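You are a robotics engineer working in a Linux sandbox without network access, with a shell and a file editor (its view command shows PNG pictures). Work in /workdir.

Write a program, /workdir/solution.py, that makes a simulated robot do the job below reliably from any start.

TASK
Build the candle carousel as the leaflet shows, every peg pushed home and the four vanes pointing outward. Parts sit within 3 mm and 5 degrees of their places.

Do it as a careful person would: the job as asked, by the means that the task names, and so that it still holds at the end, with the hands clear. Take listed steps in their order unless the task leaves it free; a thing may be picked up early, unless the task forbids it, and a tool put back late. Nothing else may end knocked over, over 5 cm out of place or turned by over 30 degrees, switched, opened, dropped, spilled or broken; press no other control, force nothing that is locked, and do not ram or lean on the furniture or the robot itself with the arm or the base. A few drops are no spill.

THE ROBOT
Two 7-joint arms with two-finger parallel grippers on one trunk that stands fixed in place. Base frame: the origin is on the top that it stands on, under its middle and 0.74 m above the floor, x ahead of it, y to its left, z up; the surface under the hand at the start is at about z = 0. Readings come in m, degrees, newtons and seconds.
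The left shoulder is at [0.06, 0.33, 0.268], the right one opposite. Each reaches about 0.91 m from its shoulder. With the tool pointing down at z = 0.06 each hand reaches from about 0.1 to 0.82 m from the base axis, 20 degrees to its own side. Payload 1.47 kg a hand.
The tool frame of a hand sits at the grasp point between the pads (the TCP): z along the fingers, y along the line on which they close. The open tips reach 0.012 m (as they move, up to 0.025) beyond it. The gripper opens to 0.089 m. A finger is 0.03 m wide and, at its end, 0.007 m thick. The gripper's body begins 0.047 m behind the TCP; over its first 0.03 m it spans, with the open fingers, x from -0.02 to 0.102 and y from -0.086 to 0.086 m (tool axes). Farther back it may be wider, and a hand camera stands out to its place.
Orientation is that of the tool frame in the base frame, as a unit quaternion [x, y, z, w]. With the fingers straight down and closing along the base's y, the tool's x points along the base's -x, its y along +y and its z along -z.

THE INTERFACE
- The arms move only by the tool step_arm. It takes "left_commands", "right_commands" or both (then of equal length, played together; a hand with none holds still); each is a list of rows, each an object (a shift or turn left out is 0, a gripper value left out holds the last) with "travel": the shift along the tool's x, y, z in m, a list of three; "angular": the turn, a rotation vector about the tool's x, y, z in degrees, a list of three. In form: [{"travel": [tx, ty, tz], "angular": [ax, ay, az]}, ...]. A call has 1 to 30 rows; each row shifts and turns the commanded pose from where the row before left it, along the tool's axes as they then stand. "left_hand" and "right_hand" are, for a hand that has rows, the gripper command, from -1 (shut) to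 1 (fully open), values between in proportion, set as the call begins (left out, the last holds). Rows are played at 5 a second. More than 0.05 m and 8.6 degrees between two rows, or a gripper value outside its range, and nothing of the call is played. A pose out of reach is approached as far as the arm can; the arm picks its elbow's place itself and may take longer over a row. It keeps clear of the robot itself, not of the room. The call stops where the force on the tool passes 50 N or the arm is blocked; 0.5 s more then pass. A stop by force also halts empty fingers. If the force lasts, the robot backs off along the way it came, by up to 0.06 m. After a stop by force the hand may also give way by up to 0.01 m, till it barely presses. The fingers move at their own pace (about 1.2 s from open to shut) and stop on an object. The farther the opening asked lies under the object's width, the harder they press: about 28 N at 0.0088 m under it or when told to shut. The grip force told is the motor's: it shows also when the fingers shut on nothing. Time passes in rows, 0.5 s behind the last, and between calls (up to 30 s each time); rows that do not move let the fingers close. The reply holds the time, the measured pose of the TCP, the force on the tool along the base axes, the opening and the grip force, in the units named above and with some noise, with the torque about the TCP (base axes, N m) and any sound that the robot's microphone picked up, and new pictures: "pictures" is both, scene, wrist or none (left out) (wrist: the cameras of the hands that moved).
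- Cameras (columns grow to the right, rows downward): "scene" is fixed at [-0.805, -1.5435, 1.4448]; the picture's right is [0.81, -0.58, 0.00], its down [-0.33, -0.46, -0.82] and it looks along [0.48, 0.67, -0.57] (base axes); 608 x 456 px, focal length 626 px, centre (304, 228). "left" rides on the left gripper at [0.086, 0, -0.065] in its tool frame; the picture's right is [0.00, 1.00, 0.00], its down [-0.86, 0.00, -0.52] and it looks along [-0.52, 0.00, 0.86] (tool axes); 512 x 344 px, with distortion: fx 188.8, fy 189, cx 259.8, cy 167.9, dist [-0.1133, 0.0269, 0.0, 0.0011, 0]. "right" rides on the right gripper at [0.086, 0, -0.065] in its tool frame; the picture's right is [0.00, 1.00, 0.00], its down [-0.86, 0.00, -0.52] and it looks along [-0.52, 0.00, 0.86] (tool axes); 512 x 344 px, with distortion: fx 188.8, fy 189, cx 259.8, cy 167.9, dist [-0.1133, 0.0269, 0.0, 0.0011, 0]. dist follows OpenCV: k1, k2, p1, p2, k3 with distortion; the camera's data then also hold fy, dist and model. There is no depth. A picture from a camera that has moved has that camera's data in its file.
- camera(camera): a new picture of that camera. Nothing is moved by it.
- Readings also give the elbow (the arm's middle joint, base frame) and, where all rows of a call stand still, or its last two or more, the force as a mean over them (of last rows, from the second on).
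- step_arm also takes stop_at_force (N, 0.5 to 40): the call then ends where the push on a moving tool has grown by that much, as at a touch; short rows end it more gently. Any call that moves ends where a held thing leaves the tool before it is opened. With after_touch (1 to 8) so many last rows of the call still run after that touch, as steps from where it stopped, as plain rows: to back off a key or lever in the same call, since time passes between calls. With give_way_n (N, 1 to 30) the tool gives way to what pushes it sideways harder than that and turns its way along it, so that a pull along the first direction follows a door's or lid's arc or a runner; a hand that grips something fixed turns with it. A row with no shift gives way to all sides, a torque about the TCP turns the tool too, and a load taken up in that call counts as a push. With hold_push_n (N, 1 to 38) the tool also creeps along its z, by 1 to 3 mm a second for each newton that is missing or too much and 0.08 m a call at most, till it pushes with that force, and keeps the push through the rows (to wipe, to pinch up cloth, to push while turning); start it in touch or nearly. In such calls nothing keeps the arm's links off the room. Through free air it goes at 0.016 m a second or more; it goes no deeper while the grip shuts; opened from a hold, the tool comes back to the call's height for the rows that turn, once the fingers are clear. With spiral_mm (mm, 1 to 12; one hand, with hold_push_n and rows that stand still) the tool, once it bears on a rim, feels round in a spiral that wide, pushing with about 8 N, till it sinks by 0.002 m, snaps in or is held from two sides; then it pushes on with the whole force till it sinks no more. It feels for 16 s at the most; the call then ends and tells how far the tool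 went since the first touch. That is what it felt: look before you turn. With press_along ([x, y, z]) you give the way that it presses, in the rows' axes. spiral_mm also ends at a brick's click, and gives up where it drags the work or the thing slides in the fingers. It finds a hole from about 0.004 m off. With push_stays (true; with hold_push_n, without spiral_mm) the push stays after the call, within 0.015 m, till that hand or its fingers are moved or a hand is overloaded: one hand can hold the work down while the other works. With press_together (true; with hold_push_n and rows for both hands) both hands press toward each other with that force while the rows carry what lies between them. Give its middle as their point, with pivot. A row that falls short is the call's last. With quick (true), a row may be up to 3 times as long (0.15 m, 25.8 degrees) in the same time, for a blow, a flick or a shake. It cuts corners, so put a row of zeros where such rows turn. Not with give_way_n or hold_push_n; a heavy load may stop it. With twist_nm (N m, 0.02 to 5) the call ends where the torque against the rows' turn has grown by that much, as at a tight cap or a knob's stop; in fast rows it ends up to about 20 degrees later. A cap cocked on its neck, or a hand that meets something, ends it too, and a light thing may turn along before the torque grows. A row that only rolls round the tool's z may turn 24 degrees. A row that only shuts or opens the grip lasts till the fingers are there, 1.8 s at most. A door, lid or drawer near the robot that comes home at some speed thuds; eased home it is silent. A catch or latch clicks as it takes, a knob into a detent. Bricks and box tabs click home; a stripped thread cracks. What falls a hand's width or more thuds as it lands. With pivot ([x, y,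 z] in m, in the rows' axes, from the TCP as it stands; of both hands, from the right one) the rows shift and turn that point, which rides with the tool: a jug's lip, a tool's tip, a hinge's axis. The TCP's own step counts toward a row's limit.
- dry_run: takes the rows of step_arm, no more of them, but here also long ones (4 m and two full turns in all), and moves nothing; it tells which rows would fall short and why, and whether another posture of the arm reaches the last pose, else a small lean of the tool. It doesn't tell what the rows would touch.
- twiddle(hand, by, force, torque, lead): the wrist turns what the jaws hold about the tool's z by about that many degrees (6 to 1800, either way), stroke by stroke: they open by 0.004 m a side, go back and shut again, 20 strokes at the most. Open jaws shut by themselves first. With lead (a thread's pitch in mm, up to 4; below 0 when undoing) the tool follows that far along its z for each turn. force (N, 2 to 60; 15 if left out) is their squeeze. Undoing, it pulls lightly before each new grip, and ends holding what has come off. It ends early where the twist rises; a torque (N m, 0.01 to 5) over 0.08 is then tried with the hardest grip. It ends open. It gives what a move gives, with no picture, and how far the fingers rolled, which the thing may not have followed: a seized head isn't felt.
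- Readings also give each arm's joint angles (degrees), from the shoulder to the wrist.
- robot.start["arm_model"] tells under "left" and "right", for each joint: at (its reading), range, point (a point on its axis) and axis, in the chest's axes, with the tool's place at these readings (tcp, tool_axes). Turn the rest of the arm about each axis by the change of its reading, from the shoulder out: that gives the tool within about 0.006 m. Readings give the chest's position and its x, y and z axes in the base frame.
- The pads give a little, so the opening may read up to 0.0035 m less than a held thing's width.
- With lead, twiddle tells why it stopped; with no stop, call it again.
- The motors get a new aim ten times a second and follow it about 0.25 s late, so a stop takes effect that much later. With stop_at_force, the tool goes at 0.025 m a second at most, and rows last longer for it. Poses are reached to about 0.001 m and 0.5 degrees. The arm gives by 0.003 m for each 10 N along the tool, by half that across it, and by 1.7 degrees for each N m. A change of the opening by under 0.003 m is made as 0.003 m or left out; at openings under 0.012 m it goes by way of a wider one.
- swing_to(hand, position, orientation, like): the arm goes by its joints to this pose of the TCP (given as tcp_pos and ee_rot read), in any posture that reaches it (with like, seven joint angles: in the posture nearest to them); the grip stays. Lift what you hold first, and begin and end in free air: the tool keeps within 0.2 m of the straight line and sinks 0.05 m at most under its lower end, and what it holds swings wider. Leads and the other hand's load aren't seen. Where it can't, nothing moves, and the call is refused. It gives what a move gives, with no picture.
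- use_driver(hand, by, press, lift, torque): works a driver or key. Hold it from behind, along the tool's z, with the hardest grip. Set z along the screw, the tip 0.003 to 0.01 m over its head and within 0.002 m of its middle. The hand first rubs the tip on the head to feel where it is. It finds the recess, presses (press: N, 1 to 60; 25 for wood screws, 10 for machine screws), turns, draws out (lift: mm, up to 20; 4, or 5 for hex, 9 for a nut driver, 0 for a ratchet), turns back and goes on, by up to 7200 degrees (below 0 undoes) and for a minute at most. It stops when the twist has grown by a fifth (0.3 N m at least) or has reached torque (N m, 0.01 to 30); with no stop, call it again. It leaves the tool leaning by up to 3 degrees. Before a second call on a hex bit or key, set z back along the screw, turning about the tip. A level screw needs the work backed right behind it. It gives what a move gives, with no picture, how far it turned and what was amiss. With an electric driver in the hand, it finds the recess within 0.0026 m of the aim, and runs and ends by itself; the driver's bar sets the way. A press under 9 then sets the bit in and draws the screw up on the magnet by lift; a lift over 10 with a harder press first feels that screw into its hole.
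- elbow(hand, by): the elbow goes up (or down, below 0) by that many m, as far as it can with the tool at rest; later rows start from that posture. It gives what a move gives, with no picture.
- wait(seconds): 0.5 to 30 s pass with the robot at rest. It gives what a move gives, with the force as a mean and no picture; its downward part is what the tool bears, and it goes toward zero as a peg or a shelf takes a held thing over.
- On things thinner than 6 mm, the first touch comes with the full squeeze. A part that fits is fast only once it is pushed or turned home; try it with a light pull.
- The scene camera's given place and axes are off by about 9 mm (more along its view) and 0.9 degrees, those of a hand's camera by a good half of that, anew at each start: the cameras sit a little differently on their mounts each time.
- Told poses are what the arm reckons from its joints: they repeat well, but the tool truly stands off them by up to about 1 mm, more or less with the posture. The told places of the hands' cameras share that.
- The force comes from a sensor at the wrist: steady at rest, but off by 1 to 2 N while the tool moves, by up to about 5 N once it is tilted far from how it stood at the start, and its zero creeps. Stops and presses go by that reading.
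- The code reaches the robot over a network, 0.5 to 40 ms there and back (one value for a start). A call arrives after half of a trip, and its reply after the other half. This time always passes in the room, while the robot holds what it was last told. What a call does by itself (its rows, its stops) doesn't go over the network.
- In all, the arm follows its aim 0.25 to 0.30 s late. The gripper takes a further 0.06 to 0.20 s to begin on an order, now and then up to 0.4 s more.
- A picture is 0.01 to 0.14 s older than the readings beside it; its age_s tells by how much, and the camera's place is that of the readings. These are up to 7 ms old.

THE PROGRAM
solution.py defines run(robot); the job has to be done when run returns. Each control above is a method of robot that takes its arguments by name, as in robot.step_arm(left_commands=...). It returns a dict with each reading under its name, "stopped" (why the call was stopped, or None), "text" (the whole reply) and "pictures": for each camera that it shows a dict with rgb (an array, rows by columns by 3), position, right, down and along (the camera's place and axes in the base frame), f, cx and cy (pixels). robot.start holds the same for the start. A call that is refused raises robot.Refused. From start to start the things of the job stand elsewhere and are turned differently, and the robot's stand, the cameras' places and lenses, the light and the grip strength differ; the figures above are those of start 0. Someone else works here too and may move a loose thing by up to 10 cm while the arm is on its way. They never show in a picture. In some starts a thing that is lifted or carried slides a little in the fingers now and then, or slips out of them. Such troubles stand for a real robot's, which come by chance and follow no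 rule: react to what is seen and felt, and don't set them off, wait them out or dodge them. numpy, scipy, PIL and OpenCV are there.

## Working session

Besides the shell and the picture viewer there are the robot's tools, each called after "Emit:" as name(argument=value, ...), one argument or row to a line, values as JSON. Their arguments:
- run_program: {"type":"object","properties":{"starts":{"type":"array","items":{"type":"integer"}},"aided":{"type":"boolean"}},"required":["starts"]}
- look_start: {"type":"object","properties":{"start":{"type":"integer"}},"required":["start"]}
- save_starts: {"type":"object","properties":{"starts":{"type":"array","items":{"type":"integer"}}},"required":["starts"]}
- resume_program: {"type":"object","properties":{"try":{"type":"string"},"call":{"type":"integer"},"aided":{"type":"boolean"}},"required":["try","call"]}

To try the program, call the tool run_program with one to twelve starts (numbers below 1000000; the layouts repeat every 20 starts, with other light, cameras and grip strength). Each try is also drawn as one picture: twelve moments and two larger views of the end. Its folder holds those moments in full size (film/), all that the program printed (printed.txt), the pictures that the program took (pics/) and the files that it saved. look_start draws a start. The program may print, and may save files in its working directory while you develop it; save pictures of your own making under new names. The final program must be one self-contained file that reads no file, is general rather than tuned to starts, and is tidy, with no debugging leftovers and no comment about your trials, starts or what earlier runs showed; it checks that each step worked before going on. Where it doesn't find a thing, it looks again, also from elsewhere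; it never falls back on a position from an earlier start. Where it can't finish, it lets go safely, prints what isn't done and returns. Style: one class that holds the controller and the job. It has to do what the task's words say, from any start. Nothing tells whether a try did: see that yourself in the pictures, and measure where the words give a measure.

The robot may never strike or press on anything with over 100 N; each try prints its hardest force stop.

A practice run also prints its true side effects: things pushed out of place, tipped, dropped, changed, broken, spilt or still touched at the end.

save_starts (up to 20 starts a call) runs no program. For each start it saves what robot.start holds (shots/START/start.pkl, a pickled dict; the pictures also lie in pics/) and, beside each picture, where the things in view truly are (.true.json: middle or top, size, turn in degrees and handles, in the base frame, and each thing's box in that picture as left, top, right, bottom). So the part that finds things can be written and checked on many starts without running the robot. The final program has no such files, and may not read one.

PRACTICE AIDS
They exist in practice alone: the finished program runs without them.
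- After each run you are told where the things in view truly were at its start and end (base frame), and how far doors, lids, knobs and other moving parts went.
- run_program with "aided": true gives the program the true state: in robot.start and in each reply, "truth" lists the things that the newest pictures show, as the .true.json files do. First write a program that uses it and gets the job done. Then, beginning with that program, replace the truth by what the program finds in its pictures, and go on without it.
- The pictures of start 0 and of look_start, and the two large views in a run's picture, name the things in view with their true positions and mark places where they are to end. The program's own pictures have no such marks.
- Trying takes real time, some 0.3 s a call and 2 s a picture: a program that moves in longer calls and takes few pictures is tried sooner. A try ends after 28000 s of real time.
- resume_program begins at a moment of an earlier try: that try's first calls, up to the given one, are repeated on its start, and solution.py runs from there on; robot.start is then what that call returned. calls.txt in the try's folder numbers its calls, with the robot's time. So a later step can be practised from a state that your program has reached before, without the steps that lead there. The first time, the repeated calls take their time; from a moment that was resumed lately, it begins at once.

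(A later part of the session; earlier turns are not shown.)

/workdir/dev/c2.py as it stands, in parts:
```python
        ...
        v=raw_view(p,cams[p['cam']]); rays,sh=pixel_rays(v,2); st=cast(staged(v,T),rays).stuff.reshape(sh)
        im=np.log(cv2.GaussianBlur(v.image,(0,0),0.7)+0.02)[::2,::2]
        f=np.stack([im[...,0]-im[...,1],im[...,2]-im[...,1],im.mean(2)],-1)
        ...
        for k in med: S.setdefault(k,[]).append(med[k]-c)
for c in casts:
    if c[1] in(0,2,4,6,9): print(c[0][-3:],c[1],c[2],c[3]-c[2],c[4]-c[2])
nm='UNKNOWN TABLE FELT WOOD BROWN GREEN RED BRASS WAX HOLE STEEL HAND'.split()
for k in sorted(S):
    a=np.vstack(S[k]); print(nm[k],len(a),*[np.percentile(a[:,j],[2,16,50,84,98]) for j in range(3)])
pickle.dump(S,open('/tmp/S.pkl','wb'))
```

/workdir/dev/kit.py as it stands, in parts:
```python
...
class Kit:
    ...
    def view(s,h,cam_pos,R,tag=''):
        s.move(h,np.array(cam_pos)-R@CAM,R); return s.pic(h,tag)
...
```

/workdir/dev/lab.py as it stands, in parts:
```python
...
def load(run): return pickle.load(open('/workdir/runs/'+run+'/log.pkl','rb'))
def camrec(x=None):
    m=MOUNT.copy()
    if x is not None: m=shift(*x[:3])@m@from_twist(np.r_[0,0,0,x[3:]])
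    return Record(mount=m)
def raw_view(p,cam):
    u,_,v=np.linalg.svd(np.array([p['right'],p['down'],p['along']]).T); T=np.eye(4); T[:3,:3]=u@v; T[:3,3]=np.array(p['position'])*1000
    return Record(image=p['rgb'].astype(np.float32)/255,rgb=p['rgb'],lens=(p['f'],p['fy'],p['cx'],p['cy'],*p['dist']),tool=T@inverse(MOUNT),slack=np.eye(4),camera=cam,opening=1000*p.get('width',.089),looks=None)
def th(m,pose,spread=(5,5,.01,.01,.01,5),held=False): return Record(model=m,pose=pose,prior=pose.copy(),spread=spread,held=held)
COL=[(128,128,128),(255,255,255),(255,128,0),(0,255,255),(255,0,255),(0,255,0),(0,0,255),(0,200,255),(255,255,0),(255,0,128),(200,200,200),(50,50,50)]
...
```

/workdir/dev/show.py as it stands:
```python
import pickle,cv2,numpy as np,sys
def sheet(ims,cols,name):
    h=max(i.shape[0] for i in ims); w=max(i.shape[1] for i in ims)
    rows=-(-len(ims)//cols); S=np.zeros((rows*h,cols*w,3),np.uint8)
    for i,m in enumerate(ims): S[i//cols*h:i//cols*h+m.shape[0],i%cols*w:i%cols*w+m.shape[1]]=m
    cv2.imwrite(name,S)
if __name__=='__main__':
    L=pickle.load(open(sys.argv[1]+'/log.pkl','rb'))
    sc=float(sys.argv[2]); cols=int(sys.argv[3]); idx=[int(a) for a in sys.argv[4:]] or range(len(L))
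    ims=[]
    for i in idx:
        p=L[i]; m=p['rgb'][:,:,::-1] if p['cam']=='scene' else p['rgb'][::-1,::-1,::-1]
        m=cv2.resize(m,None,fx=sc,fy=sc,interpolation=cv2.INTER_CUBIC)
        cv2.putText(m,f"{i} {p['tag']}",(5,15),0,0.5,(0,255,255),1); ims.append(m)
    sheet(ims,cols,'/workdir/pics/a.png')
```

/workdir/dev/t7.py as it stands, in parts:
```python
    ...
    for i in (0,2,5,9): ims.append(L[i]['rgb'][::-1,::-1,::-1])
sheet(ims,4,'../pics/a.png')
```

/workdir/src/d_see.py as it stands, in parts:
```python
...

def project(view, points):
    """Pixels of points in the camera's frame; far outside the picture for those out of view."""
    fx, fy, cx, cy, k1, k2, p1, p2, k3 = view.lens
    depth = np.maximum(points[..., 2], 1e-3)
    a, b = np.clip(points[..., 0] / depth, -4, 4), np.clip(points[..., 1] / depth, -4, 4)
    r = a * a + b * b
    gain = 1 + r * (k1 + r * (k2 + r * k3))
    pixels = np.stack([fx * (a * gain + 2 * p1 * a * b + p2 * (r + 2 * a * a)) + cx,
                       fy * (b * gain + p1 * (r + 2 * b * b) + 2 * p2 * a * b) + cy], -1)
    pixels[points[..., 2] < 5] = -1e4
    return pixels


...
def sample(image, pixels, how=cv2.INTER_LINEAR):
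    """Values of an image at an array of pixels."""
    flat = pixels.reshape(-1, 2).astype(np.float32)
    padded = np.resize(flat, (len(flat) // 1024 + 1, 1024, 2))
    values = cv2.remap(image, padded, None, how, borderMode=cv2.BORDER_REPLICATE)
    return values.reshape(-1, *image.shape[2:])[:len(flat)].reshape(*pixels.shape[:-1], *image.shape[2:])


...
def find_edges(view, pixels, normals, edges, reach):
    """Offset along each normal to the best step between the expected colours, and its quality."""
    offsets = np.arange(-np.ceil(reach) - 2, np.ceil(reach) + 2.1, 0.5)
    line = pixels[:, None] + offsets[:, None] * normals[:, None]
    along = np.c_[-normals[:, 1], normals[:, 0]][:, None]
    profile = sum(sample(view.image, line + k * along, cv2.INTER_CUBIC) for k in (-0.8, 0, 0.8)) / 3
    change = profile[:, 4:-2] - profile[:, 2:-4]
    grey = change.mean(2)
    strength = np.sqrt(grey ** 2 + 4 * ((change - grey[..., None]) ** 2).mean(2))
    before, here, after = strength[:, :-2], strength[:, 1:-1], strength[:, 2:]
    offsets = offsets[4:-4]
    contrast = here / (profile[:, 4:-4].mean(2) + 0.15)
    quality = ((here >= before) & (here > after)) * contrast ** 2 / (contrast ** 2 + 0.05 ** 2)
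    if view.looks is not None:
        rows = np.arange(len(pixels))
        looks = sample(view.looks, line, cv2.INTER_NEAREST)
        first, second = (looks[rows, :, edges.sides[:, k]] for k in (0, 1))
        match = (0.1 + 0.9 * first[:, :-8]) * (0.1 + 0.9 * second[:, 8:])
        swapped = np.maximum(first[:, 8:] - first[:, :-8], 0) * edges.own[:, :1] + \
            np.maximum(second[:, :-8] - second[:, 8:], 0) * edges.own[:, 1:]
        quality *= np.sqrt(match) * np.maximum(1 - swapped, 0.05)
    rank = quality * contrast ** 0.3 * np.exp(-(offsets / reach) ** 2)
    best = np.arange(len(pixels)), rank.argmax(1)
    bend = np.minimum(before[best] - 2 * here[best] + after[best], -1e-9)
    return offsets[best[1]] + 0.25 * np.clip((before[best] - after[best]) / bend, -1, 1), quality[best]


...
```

```bash
cd /workdir/dev && sed -i 's/+0.02)\[::2/+0.06)[::2/; s/^for c in casts:/print(np.percentile([c[2] for c in casts],[0,16,50,84,100],axis=0))\nfor c in []:/' c2.py && timeout 500 python3 c2.py && cat > c3.py <<'EOF'
from lab import *
S=pickle.load(open('/tmp/S.pkl','rb')); ims=[]
nm='UNKNOWN TABLE FELT WOOD BROWN GREEN RED BRASS WAX HOLE STEEL HAND'.split()
for mode in(0,1):
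    im=np.zeros((600,700,3),np.float32)
    for k in S:
        if k in(HAND,HOLE): continue
        a=np.vstack(S[k]); 
        if mode==0: h=np.histogram2d(-a[:,1],a[:,0],(600,700),((-.2,1.3),(-.55,1.2)))[0]
        else: h=np.histogram2d(-a[:,2],a[:,0]-a[:,1],(600,700),((-1.2,1.5),(-.3,2.2)))[0]
        h=cv2.GaussianBlur(h,(0,0),2); h=np.clip(1+np.log(h/h.max()+1e-9)/5,0,1); im=np.maximum(im,h[...,None]*np.array(COL[k]))
        y,x=np.unravel_index(h.argmax(),h.shape); cv2.putText(im,nm[k],(int(x)+10,int(y)),0,.4,(255,255,255))
    ims.append(im.astype(np.uint8))
sheet(ims,2,'../pics/a.png')
EOF
timeout 100 python3 c3.py
```

```text
[[-0.15 -0.02 -1.13]
 [-0.14  0.02 -1.03]
 [-0.13  0.04 -0.95]
 [-0.09  0.06 -0.88]
 [-0.04  0.1  -0.76]]
TABLE 446301 [0.1  0.11 0.12 0.14 0.17] [-0.14 -0.1  -0.07 -0.05 -0.03] [0.3  0.52 0.67 0.77 0.88]
FELT 816823 [-0.02 -0.01  0.    0.02  0.24] [-0.27 -0.03  0.    0.01  0.03] [-0.48 -0.17  0.    0.09  0.29]
WOOD 151367 [0.23 0.25 0.3  0.34 0.37] [-0.42 -0.39 -0.34 -0.28 -0.24] [-0.54  0.04  0.28  0.47  0.59]
BROWN 166864 [0.39 0.46 0.52 0.56 0.59] [-0.43 -0.37 -0.31 -0.22 -0.13] [-0.52 -0.36 -0.22 -0.1   0.06]
GREEN 18927 [-0.43 -0.37 -0.33 -0.28 -0.18] [-0.46 -0.43 -0.4  -0.36 -0.3 ] [-0.88 -0.57 -0.25 -0.16 -0.07]
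RED 12979 [0.7  0.86 0.97 1.03 1.09] [-0.14 -0.12 -0.08 -0.03  0.02] [-0.87 -0.32 -0.13  0.02  0.21]
BRASS 22285 [0.26 0.36 0.47 0.61 0.7 ] [-1.27 -1.09 -0.83 -0.63 -0.4 ] [-0.97 -0.78 -0.47 -0.1   0.26]
WAX 9073 [0.12 0.14 0.16 0.18 0.24] [-0.24 -0.19 -0.15 -0.12 -0.09] [-0.09  0.26  0.48  0.65  0.79]
HOLE 5628 [-0.46  0.31  0.51  0.71  1.19] [-0.9  -0.75 -0.54 -0.26 -0.04] [-1.53 -1.3  -1.11 -0.59 -0.03]
HAND 1110216 [0.07 0.11 0.14 0.2  0.35] [-0.4  -0.18 -0.07 -0.03  0.01] [-1.24 -0.74 -0.21  0.56  0.81]
```

View /workdir/pics/a.png

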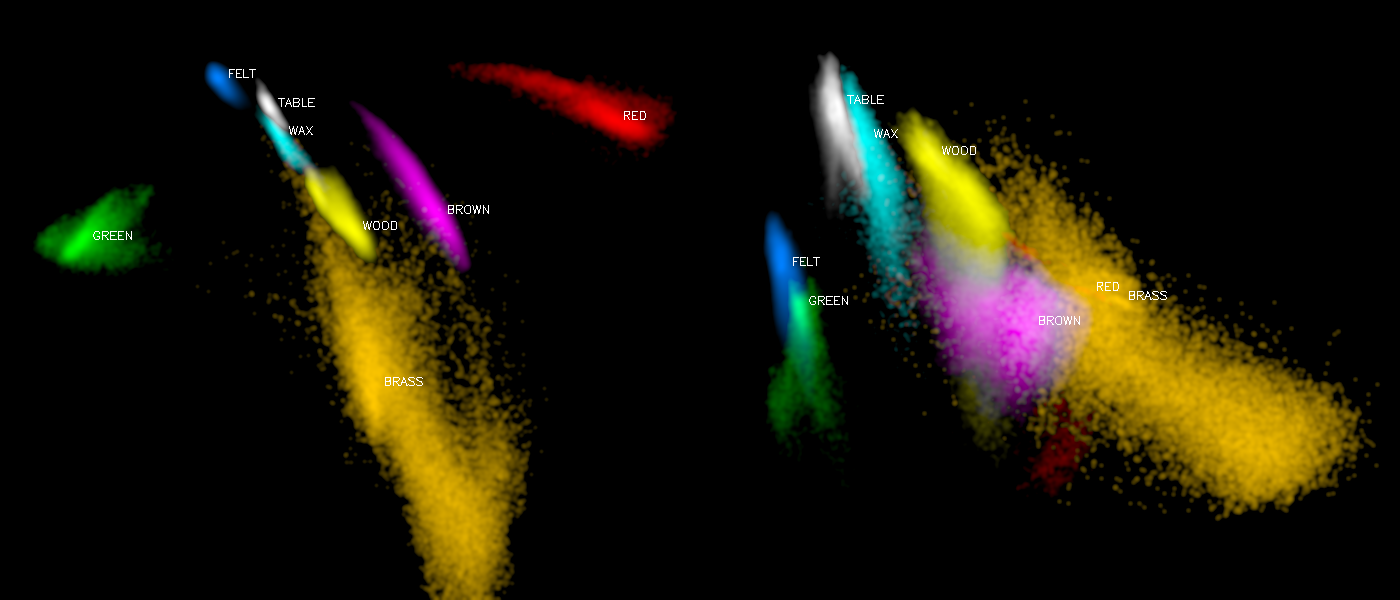

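Emit:
look_start(
  start=1,
)

```text
t: 0.0
left_tcp_pos: [0.3727, 0.1216, 0.3218]
left_ee_rot: [0.0, 1.0, -0.001, 0.001]
left_ft_force: [-0.2, 0.2, 0.1]
left_moment: [-0.03, -0.03, 0.0]
left_gripper_width: 0.0887
left_gripper_force: 0.2
left_joint angles: [61.0, -22.2, -22.5, 121.6, -8.5, 79.1, -138.3]
left_elbow: [0.046, 0.3971, 0.5582]
right_tcp_pos: [0.3323, -0.2068, 0.3633]
right_ee_rot: [0.0, 1.0, 0.0, 0.001]
right_ft_force: [0.0, 0.0, 0.1]
right_moment: [0.0, 0.0, 0.0]
right_gripper_width: 0.0887
right_gripper_force: 0.1
right_joint angles: [59.7, -38.5, -23.1, 125.0, -14.2, 91.2, -139.1]
right_elbow: [0.0049, -0.4651, 0.527]
chest position: [-0.0, 0.0, 0.2679]
chest axes: [[1.0, -0.0002, 0.0], [0.0002, 1.0, 0.0], [0.0, 0.0, 1.0]]
pictures: runs/013_start1/pics/000_scene.png, runs/013_start1/pics/000_right.png, runs/013_start1/pics/000_left.png
```

View /workdir/runs/013_start1/pics/000_scene.png

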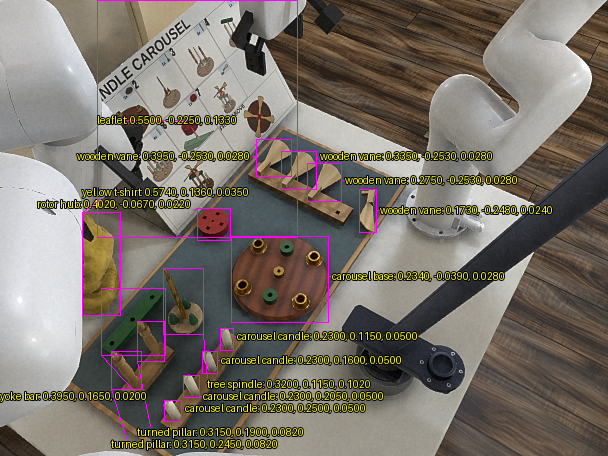

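```bash
cd /workdir && ls runs/013_start1/pics runs/010_start5 && cat dev/e7.py dev/e8.py && python3 -c "
import pickle
s=pickle.load(open('shots/1/start.pkl','rb')); print(s.keys()); print(s['arm_model']['left']); print(s['text'][:1500])"
```

```text
runs/010_start5:
calls.txt
film
film.png
log.pkl
pics
printed.txt
solution.py

runs/013_start1/pics:
000_left.json
000_left.png
000_right.json
000_right.png
000_scene.json
000_scene.png
from kit import *
def tv(k,name):
    for t in k.last.get('truth') or []:
        if name in t['name'] and t['centre'][2]>0.1: print('   ',t['name'],t['centre'],t['yaw'],t['tilt'],t['foot_top_z'])
def get(k,name):
    return max([t for t in k.last['truth'] if name in t['name']],key=lambda t:t['centre'][2])
def peck(k,h,c,R,z0,zs):
    pts=[(0,0)]+[(0.9*np.cos(a),0.9*np.sin(a)) for a in np.arange(6)*np.pi/3]+[(1.8*np.cos(a),1.8*np.sin(a)) for a in np.arange(12)*np.pi/6]
    for dx,dy in pts:
        p=np.array([c[0]+dx/1000,c[1]+dy/1000,z0]); k.fine(h,p,R); k.fine(h,p,R)
        t=0
        for i in range(40):
            k.upd(k.r.step_arm(**{h+'_commands':[{'travel':(R.T@[0,0,-0.002]).tolist()}]+[{'travel':[0,0,0]}]*2})); t+=0.002
            k.say(h)
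            if k.st[h+'_ft_force'][2]>3: break
        print(round(dx,1),round(dy,1))
        k.pic(h); tv(k,'vane'); tv(k,'hub')
        if k.st[h+'_tcp_pos'][2]<zs+0.003: return True
        k.upd(k.r.step_arm(**{h+'_commands':[{'travel':(R.T@[0,0,t]).tolist()}]+[{'travel':[0,0,0]}]*2}))
def vane(k,h,yaw):
    k.pic(h); v=get(k,'vane'); hub=get(k,'hub'); a=np.radians(v['yaw']); b=np.radians(yaw+(hub['yaw']-yaw+45)%90-45)
    peg=np.array(v['centre'][:2])-0.0445*np.array([np.cos(a),np.sin(a)]); hole=np.array(hub['centre'][:2])+0.018*np.array([np.cos(b),np.sin(b)])
    p,R=k.pose(h); c=p[:2]+hole-peg
    peck(k,h,c,R,0.245,0.228); k.pic('left'); k.dz(h,0.002); k.grip(h,0.025); k.pic(h); tv(k,'vane'); k.move(h,[*c,0.3],R); k.pic(h); tv(k,'vane'); tv(k,'hub'); tv(k,'spindle'); k.pic('left')
def run(robot):
    k=Kit(robot); h='right'; k.upd(robot.wait(seconds=0.5))
    vane(k,h,-135)
    for x,yaw in((0.385,-45),(0.445,-225)):
        k.go(h,[x,-0.173,0.33],-90); k.pic(h); tv(k,'vane'); tv(k,'hub')
        k.pick(h,[x,-0.173,0.053],-90,'vane',0.035)
        R=Rz(yaw)@DOWN; d=-R[:,0]; R=Rz(yaw)@Ry(-5)@DOWN
        c=np.array([0.325,0.025,0])+d*0.028
        k.go(h,c+[0,0,0.3],yaw); k.fine(h,c+[0,0,0.255],R); k.fine(h,c+[0,0,0.255],R); vane(k,h,yaw)
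    for i in range(3): k.upd(robot.wait(seconds=30)); k.pic(h); tv(k,'vane'); tv(k,'hub')
    k.save()
from kit import *
def long_rows(k,h,poses):
    p0,R0=k.pose(h); out=[]
    for p,R in poses:
        out.append({'travel':(R0.T@(np.array(p)-p0)).tolist(),'angular':Rot.from_matrix(R0.T@R).as_rotvec(degrees=True).tolist()}); p0,R0=np.array(p),R
    return out
def dry(k,h,poses,tag,full=False):
    t=time.time(); r=k.r.dry_run(**{h+'_commands':long_rows(k,h,poses)}); print(tag,round(time.time()-t,2),r if full else r['text'][:330].replace('\n',' | '))
def run(robot):
    k=Kit(robot); h='right'
    dry(k,h,[([.3,-.2,.3],DOWN)],'ok',True)
    dry(k,h,[([.3,-.2,.3],DOWN),([.3,-.2,.3],Rz(100)@DOWN)],'bad',True)
    for yaw in(-68,-248,-158,22):
        R=Rz(yaw)@DOWN; dry(k,h,[([.25,-.2,.25],Rz(yaw/2)@DOWN),([.2,-.2,.2],R),([.02,-.205,.15],R),([.02,-.205,.03],R)],'v%d'%yaw)
    for yaw in(-68,-248):
        R=Rx(20)@Rz(yaw)@DOWN; dry(k,h,[([.25,-.2,.25],Rz(yaw/2)@DOWN),([.2,-.2,.2],R),([.02,-.205,.15],R),([.02,-.205,.03],R)],'tilt%d'%yaw)
        R=Rx(-20)@Rz(yaw)@DOWN; dry(k,h,[([.25,-.2,.25],Rz(yaw/2)@DOWN),([.2,-.2,.2],R),([.02,-.205,.15],R),([.02,-.205,.03],R)],'tilt-%d'%yaw)
    k.move('left',[.4,.33,.35])
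    k.move(h,[.4,-.2,.35]); k.move(h,[.42,-.1,.35],Rx(90)@DOWN); k.say(h); print(k.st['right_joint angles'])
    k.move('left',[.42,.15,.35],Rx(-90)@DOWN); k.say('left'); print(k.st['left_joint angles'])
    k.pic('left'); k.pic('right'); k.pic('scene')
    k.move(h,[.42,-.15,.3],DOWN); k.move(h,[.42,-.12,.27],DOWN)
    k.move('left',[.42,.06,.35],Rx(-90)@Rz(90)@DOWN); print(k.st['left_joint angles'])
    k.move('left',[.42,.06,.33],Rx(-110)@Rz(90)@DOWN); print(k.st['left_joint angles'])
    for yaw,w in((0,.089),(0,.02),(-90,.02),(-90,.089),(-45,.02),(-180,.02),(-270,.02)):
        k.go(h,[.42,-.12,.27],yaw); k.grip(h,w); k.pic(h,'%d'%yaw); k.pic('left','%d'%yaw)
    k.save()
dict_keys(['stopped', 'text', 't', 'left_tcp_pos', 'left_ee_rot', 'left_ft_force', 'left_moment', 'left_gripper_width', 'left_gripper_force', 'left_joint angles', 'left_elbow', 'right_tcp_pos', 'right_ee_rot', 'right_ft_force', 'right_moment', 'right_gripper_width', 'right_gripper_force', 'right_joint angles', 'right_elbow', 'chest position', 'chest axes', 'pictures', 'arm_model'])
{'at': [61.02, -22.16, -22.47, 121.58, -8.47, 79.05, -138.34], 'range': [[-175.0, 175.0], [-116.0, 118.0], [-175.0, 175.0], [-3.0, 181.0], [-175.0, 175.0], [-95.0, 178.0], [-175.0, 175.0]], 'point': [[0.06, 0.33, 0.0], [0.06, 0.33, 0.0], [0.0064, 0.4267, 0.2714], [0.0458, 0.3971, 0.2897], [0.3154, 0.1725, 0.3006], [0.3154, 0.1725, 0.3006], [0.3724, 0.1218, 0.2037]], 'axis': [[0.0, 0.0, -1.0], [0.8748, 0.4845, 0.0], [0.1828, -0.33, -0.9261], [0.6369, 0.7574, -0.1442], [-0.7338, 0.6528, 0.188], [0.6647, 0.7471, 0.0004], [-0.0017, 0.001, 1.0]], 'slides': [False, False, False, False, False, False, False], 'tcp': [0.3726, 0.1217, 0.0539], 'tool_axes': [[-1.0, 0.0001, -0.0017], [0.0001, 1.0, -0.001], [0.0017, -0.001, -1.0]]}
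t: 0.0
left_tcp_pos: [0.3727, 0.1216, 0.3218]
left_ee_rot: [0.0, 1.0, -0.001, 0.001]
left_ft_force: [-0.2, 0.2, 0.1]
left_moment: [-0.03, -0.03, 0.0]
left_gripper_width: 0.0887
left_gripper_force: 0.2
left_joint angles: [61.0, -22.2, -22.5, 121.6, -8.5, 79.1, -138.3]
left_elbow: [0.046, 0.3971, 0.5582]
right_tcp_pos: [0.3323, -0.2068, 0.3633]
right_ee_rot: [0.0, 1.0, 0.0, 0.001]
right_ft_force: [0.0, 0.0, 0.1]
right_moment: [0.0, 0.0, 0.0]
right_gripper_width: 0.0887
right_gripper_force: 0.1
right_joint angles: [59.7, -38.5, -23.1, 125.0, -14.2, 91.2, -139.1]
right_elbow: [0.0049, -0.4651, 0.527]
chest position: [-0.0, 0.0, 0.2679]
chest axes: [[1.0, -0.0002, 0.0], [0.0002, 1.0, 0.0], [0.0, 0.0, 1.0]]
```

```bash
cd /workdir/dev && cat > c4.py <<'EOF'
from lab import *
S=pickle.load(open('/tmp/S.pkl','rb'))
nm='UNKNOWN TABLE FELT WOOD BROWN GREEN RED BRASS WAX HOLE STEEL HAND'.split()
for k in sorted(S):
    a=np.vstack(S[k])+[-.12,.04,-.95]; w=np.ones(len(a))
    for it in range(8):
        m=w@a/w.sum(); C=(a-m).T@((a-m)*w[:,None])/w.sum(); d=(((a-m)@np.linalg.inv(C))*(a-m)).sum(1); w=1.0*(d<12)
    # light first, then blue given light, then red given both
    x=a-m; kb=C[1,2]/C[2,2]; rb=x[:,1]-kb*x[:,2]; co=np.linalg.lstsq(x[w>0][:,1:],x[w>0,0],rcond=None)[0]; rr=x[:,0]-x[:,1:]@co
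    print(nm[k],m,'sl',C[2,2]**.5,'kb',round(kb,2),'sb',rb[w>0].std().round(3),'r~b,l',co,'sr',rr[w>0].std().round(3))
EOF
timeout 100 python3 c4.py
```

```text
TABLE [ 0.01 -0.03 -0.28] sl 0.11480169297054435 kb 0.14 sb 0.014 r~b,l [-0.51 -0.01] sr 0.006
FELT [-0.12  0.04 -0.96] sl 0.10885539250431236 kb 0.09 sb 0.014 r~b,l [-0.35 -0.05] sr 0.01
WOOD [ 0.18 -0.29 -0.66] sl 0.17781840235540003 kb 0.19 sb 0.036 r~b,l [-0.51 -0.09] sr 0.015
BROWN [ 0.4  -0.26 -1.18] sl 0.1233766001968351 kb 0.16 sb 0.067 r~b,l [-0.62  0.02] sr 0.015
GREEN [-0.45 -0.35 -1.21] sl 0.13220245205942718 kb 0.08 sb 0.032 r~b,l [ 0.83 -0.07] sr 0.025
RED [ 0.84 -0.04 -1.03] sl 0.1042456406522098 kb 0.36 sb 0.018 r~b,l [-1.5  -0.11] sr 0.032
BRASS [ 0.36 -0.82 -1.38] sl 0.31898452980449404 kb 0.52 sb 0.137 r~b,l [-0.22 -0.2 ] sr 0.045
WAX [ 0.04 -0.11 -0.46] sl 0.17145478380629858 kb 0.14 sb 0.019 r~b,l [-0.59 -0.01] sr 0.009
HOLE [ 0.34 -0.49 -1.97] sl 0.33974315172718067 kb -0.17 sb 0.21 r~b,l [-0.25 -0.26] sr 0.321
HAND [ 0.01 -0.03 -1.08] sl 0.6295134863199978 kb 0.0 sb 0.038 r~b,l [-0.52 -0.  ] sr 0.016
```

```bash
cd /workdir && python3 - <<'EOF'
import re
s=open('src/d_see.py').read()
s=s.replace('''def project(view, points):''','''# Tint, warmth and lightness from log RGB, and their mean and spread for each stuff.
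SHADE = np.array([[1.0, -1.5, 0.5], [0.045, 1.045, -0.955], [1 / 3, 1 / 3, 1 / 3]])
COLOURS = {TABLE: ((0.00, -0.01, -0.33), (0.02, 0.03, 0.22)), FELT: ((-0.10, -0.17, -1.0), (0.025, 0.035, 0.22)),
           WOOD: ((0.035, 0.20, -0.72), (0.03, 0.06, 0.3)), BROWN: ((0.27, 0.10, -1.2), (0.05, 0.1, 0.25)),
           GREEN: ((-0.58, 0.17, -1.3), (0.15, 0.08, 0.35)), RED: ((0.78, -0.10, -1.1), (0.18, 0.07, 0.35)),
           BRASS: ((-0.03, 0.60, -1.3), (0.12, 0.22, 0.45)), WAX: ((-0.015, 0.06, -0.48), (0.02, 0.035, 0.25)),
           HOLE: ((0.05, 0.0, -2.0), (0.35, 0.35, 0.3))}


def likeness(shades, widen=1.0):
    """For each shade, how likely it is to belong to each stuff."""
    odds = np.zeros((HAND + 1, len(shades)), np.float32)
    for stuff, (mean, spread) in COLOURS.items():
        distance = (shades - np.float32(mean)) ** 2 @ np.float32(spread) ** -2 / widen ** 2
        odds[stuff] = (1 + distance / 12) ** -8 / np.prod(spread) / widen ** 3
    odds /= odds.sum(0) + 3.0
    odds[[UNKNOWN, STEEL, HAND]] = 1
    return odds


def read_colours(rgb):
    """Likeness of every pixel, with the picture's colour cast taken from the felt and the table."""
    shades = np.float32(np.log(cv2.GaussianBlur(np.float32(rgb) / 255, (0, 0), 0.7) + 0.06) @ SHADE.T)
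    some, tinge = shades[::6, ::6].reshape(-1, 3), np.zeros(3, np.float32)
    for widen in (3, 3, 2, 2, 1.5, 1.5, 1, 1):
        odds = likeness(some - tinge, widen)
        tinge = sum(odds[k] @ (some - np.float32(COLOURS[k][0])) for k in (FELT, TABLE)) / (odds[[FELT, TABLE]].sum() + 20)
    return np.uint8(255 * likeness(shades.reshape(-1, 3) - tinge)).reshape(-1, *rgb.shape[:2])


def colour_at(view, stuff, pixels):
    height, width = view.image.shape[:2]
    column, row = (np.clip(pixels[..., k] + 0.5, 0, size - 1).astype(int) for k, size in enumerate((width, height)))
    return view.looks[stuff, row, column] / np.float32(255)


def project(view, points):''')
s=s.replace('''    if view.looks is not None:
        rows = np.arange(len(pixels))
        looks = sample(view.looks, line, cv2.INTER_NEAREST)
        first, second = (looks[rows, :, edges.sides[:, k]] for k in (0, 1))
        match = (0.1 + 0.9 * first[:, :-8]) * (0.1 + 0.9 * second[:, 8:])
        swapped = np.maximum(first[:, 8:] - first[:, :-8], 0) * edges.own[:, :1] + \\
            np.maximum(second[:, :-8] - second[:, 8:], 0) * edges.own[:, 1:]
        quality *= np.sqrt(match) * np.maximum(1 - swapped, 0.05)
''','''    if view.looks is not None:
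        first, second = (colour_at(view, edges.sides[:, k, None], line) for k in (0, 1))
        match = np.where(edges.own[:, :1], 0.15 + 0.85 * first[:, :-8], 0.6 + 0.4 * first[:, :-8]) * \\
            np.where(edges.own[:, 1:], 0.15 + 0.85 * second[:, 8:], 0.6 + 0.4 * second[:, 8:])
        swapped = np.maximum(first[:, 8:] - first[:, :-8], 0) + np.maximum(second[:, :-8] - second[:, 8:], 0)
        quality *= np.sqrt(match) * np.maximum(1 - swapped, 0.05)
''')
open('src/d_see.py','w').write(s)
s=open('dev/lab.py').read()
s=s.replace("looks=None)","looks=read_colours(p['rgb']))")
s+='''
def paint(v):
    k=list(COLOURS); c=np.array([(0,0,0),(235,235,235),(170,110,60),(100,190,240),(30,50,130),(0,200,0),(0,0,255),(0,140,160),(255,120,255),(90,0,90),(0,0,0),(0,0,0)],float)
    return np.uint8(np.einsum('khw,kc->hwc',v.looks[k]/255,c[k]))[::-1,::-1].copy()
'''
open('dev/lab.py','w').write(s)
EOF
cd dev && cat > c5.py <<'EOF'
from lab import *
ims=[]
for r,i in(('012_start117',0),('012_start108',6),('012_start104',9),('010_start5',3),('005_start5',16),('006_start5',4)):
    L=load(r); t0=time.time(); v=raw_view(L[i],camrec()); print(time.time()-t0); ims+=[v.rgb[::-1,::-1,::-1],paint(v)]
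sheet(ims,4,'../pics/a.png')
EOF
timeout 100 python3 c5.py
```

```text
0.033187150955200195
0.022983074188232422
0.02013373374938965
0.024071455001831055
0.019885540008544922
0.02179861068725586
```

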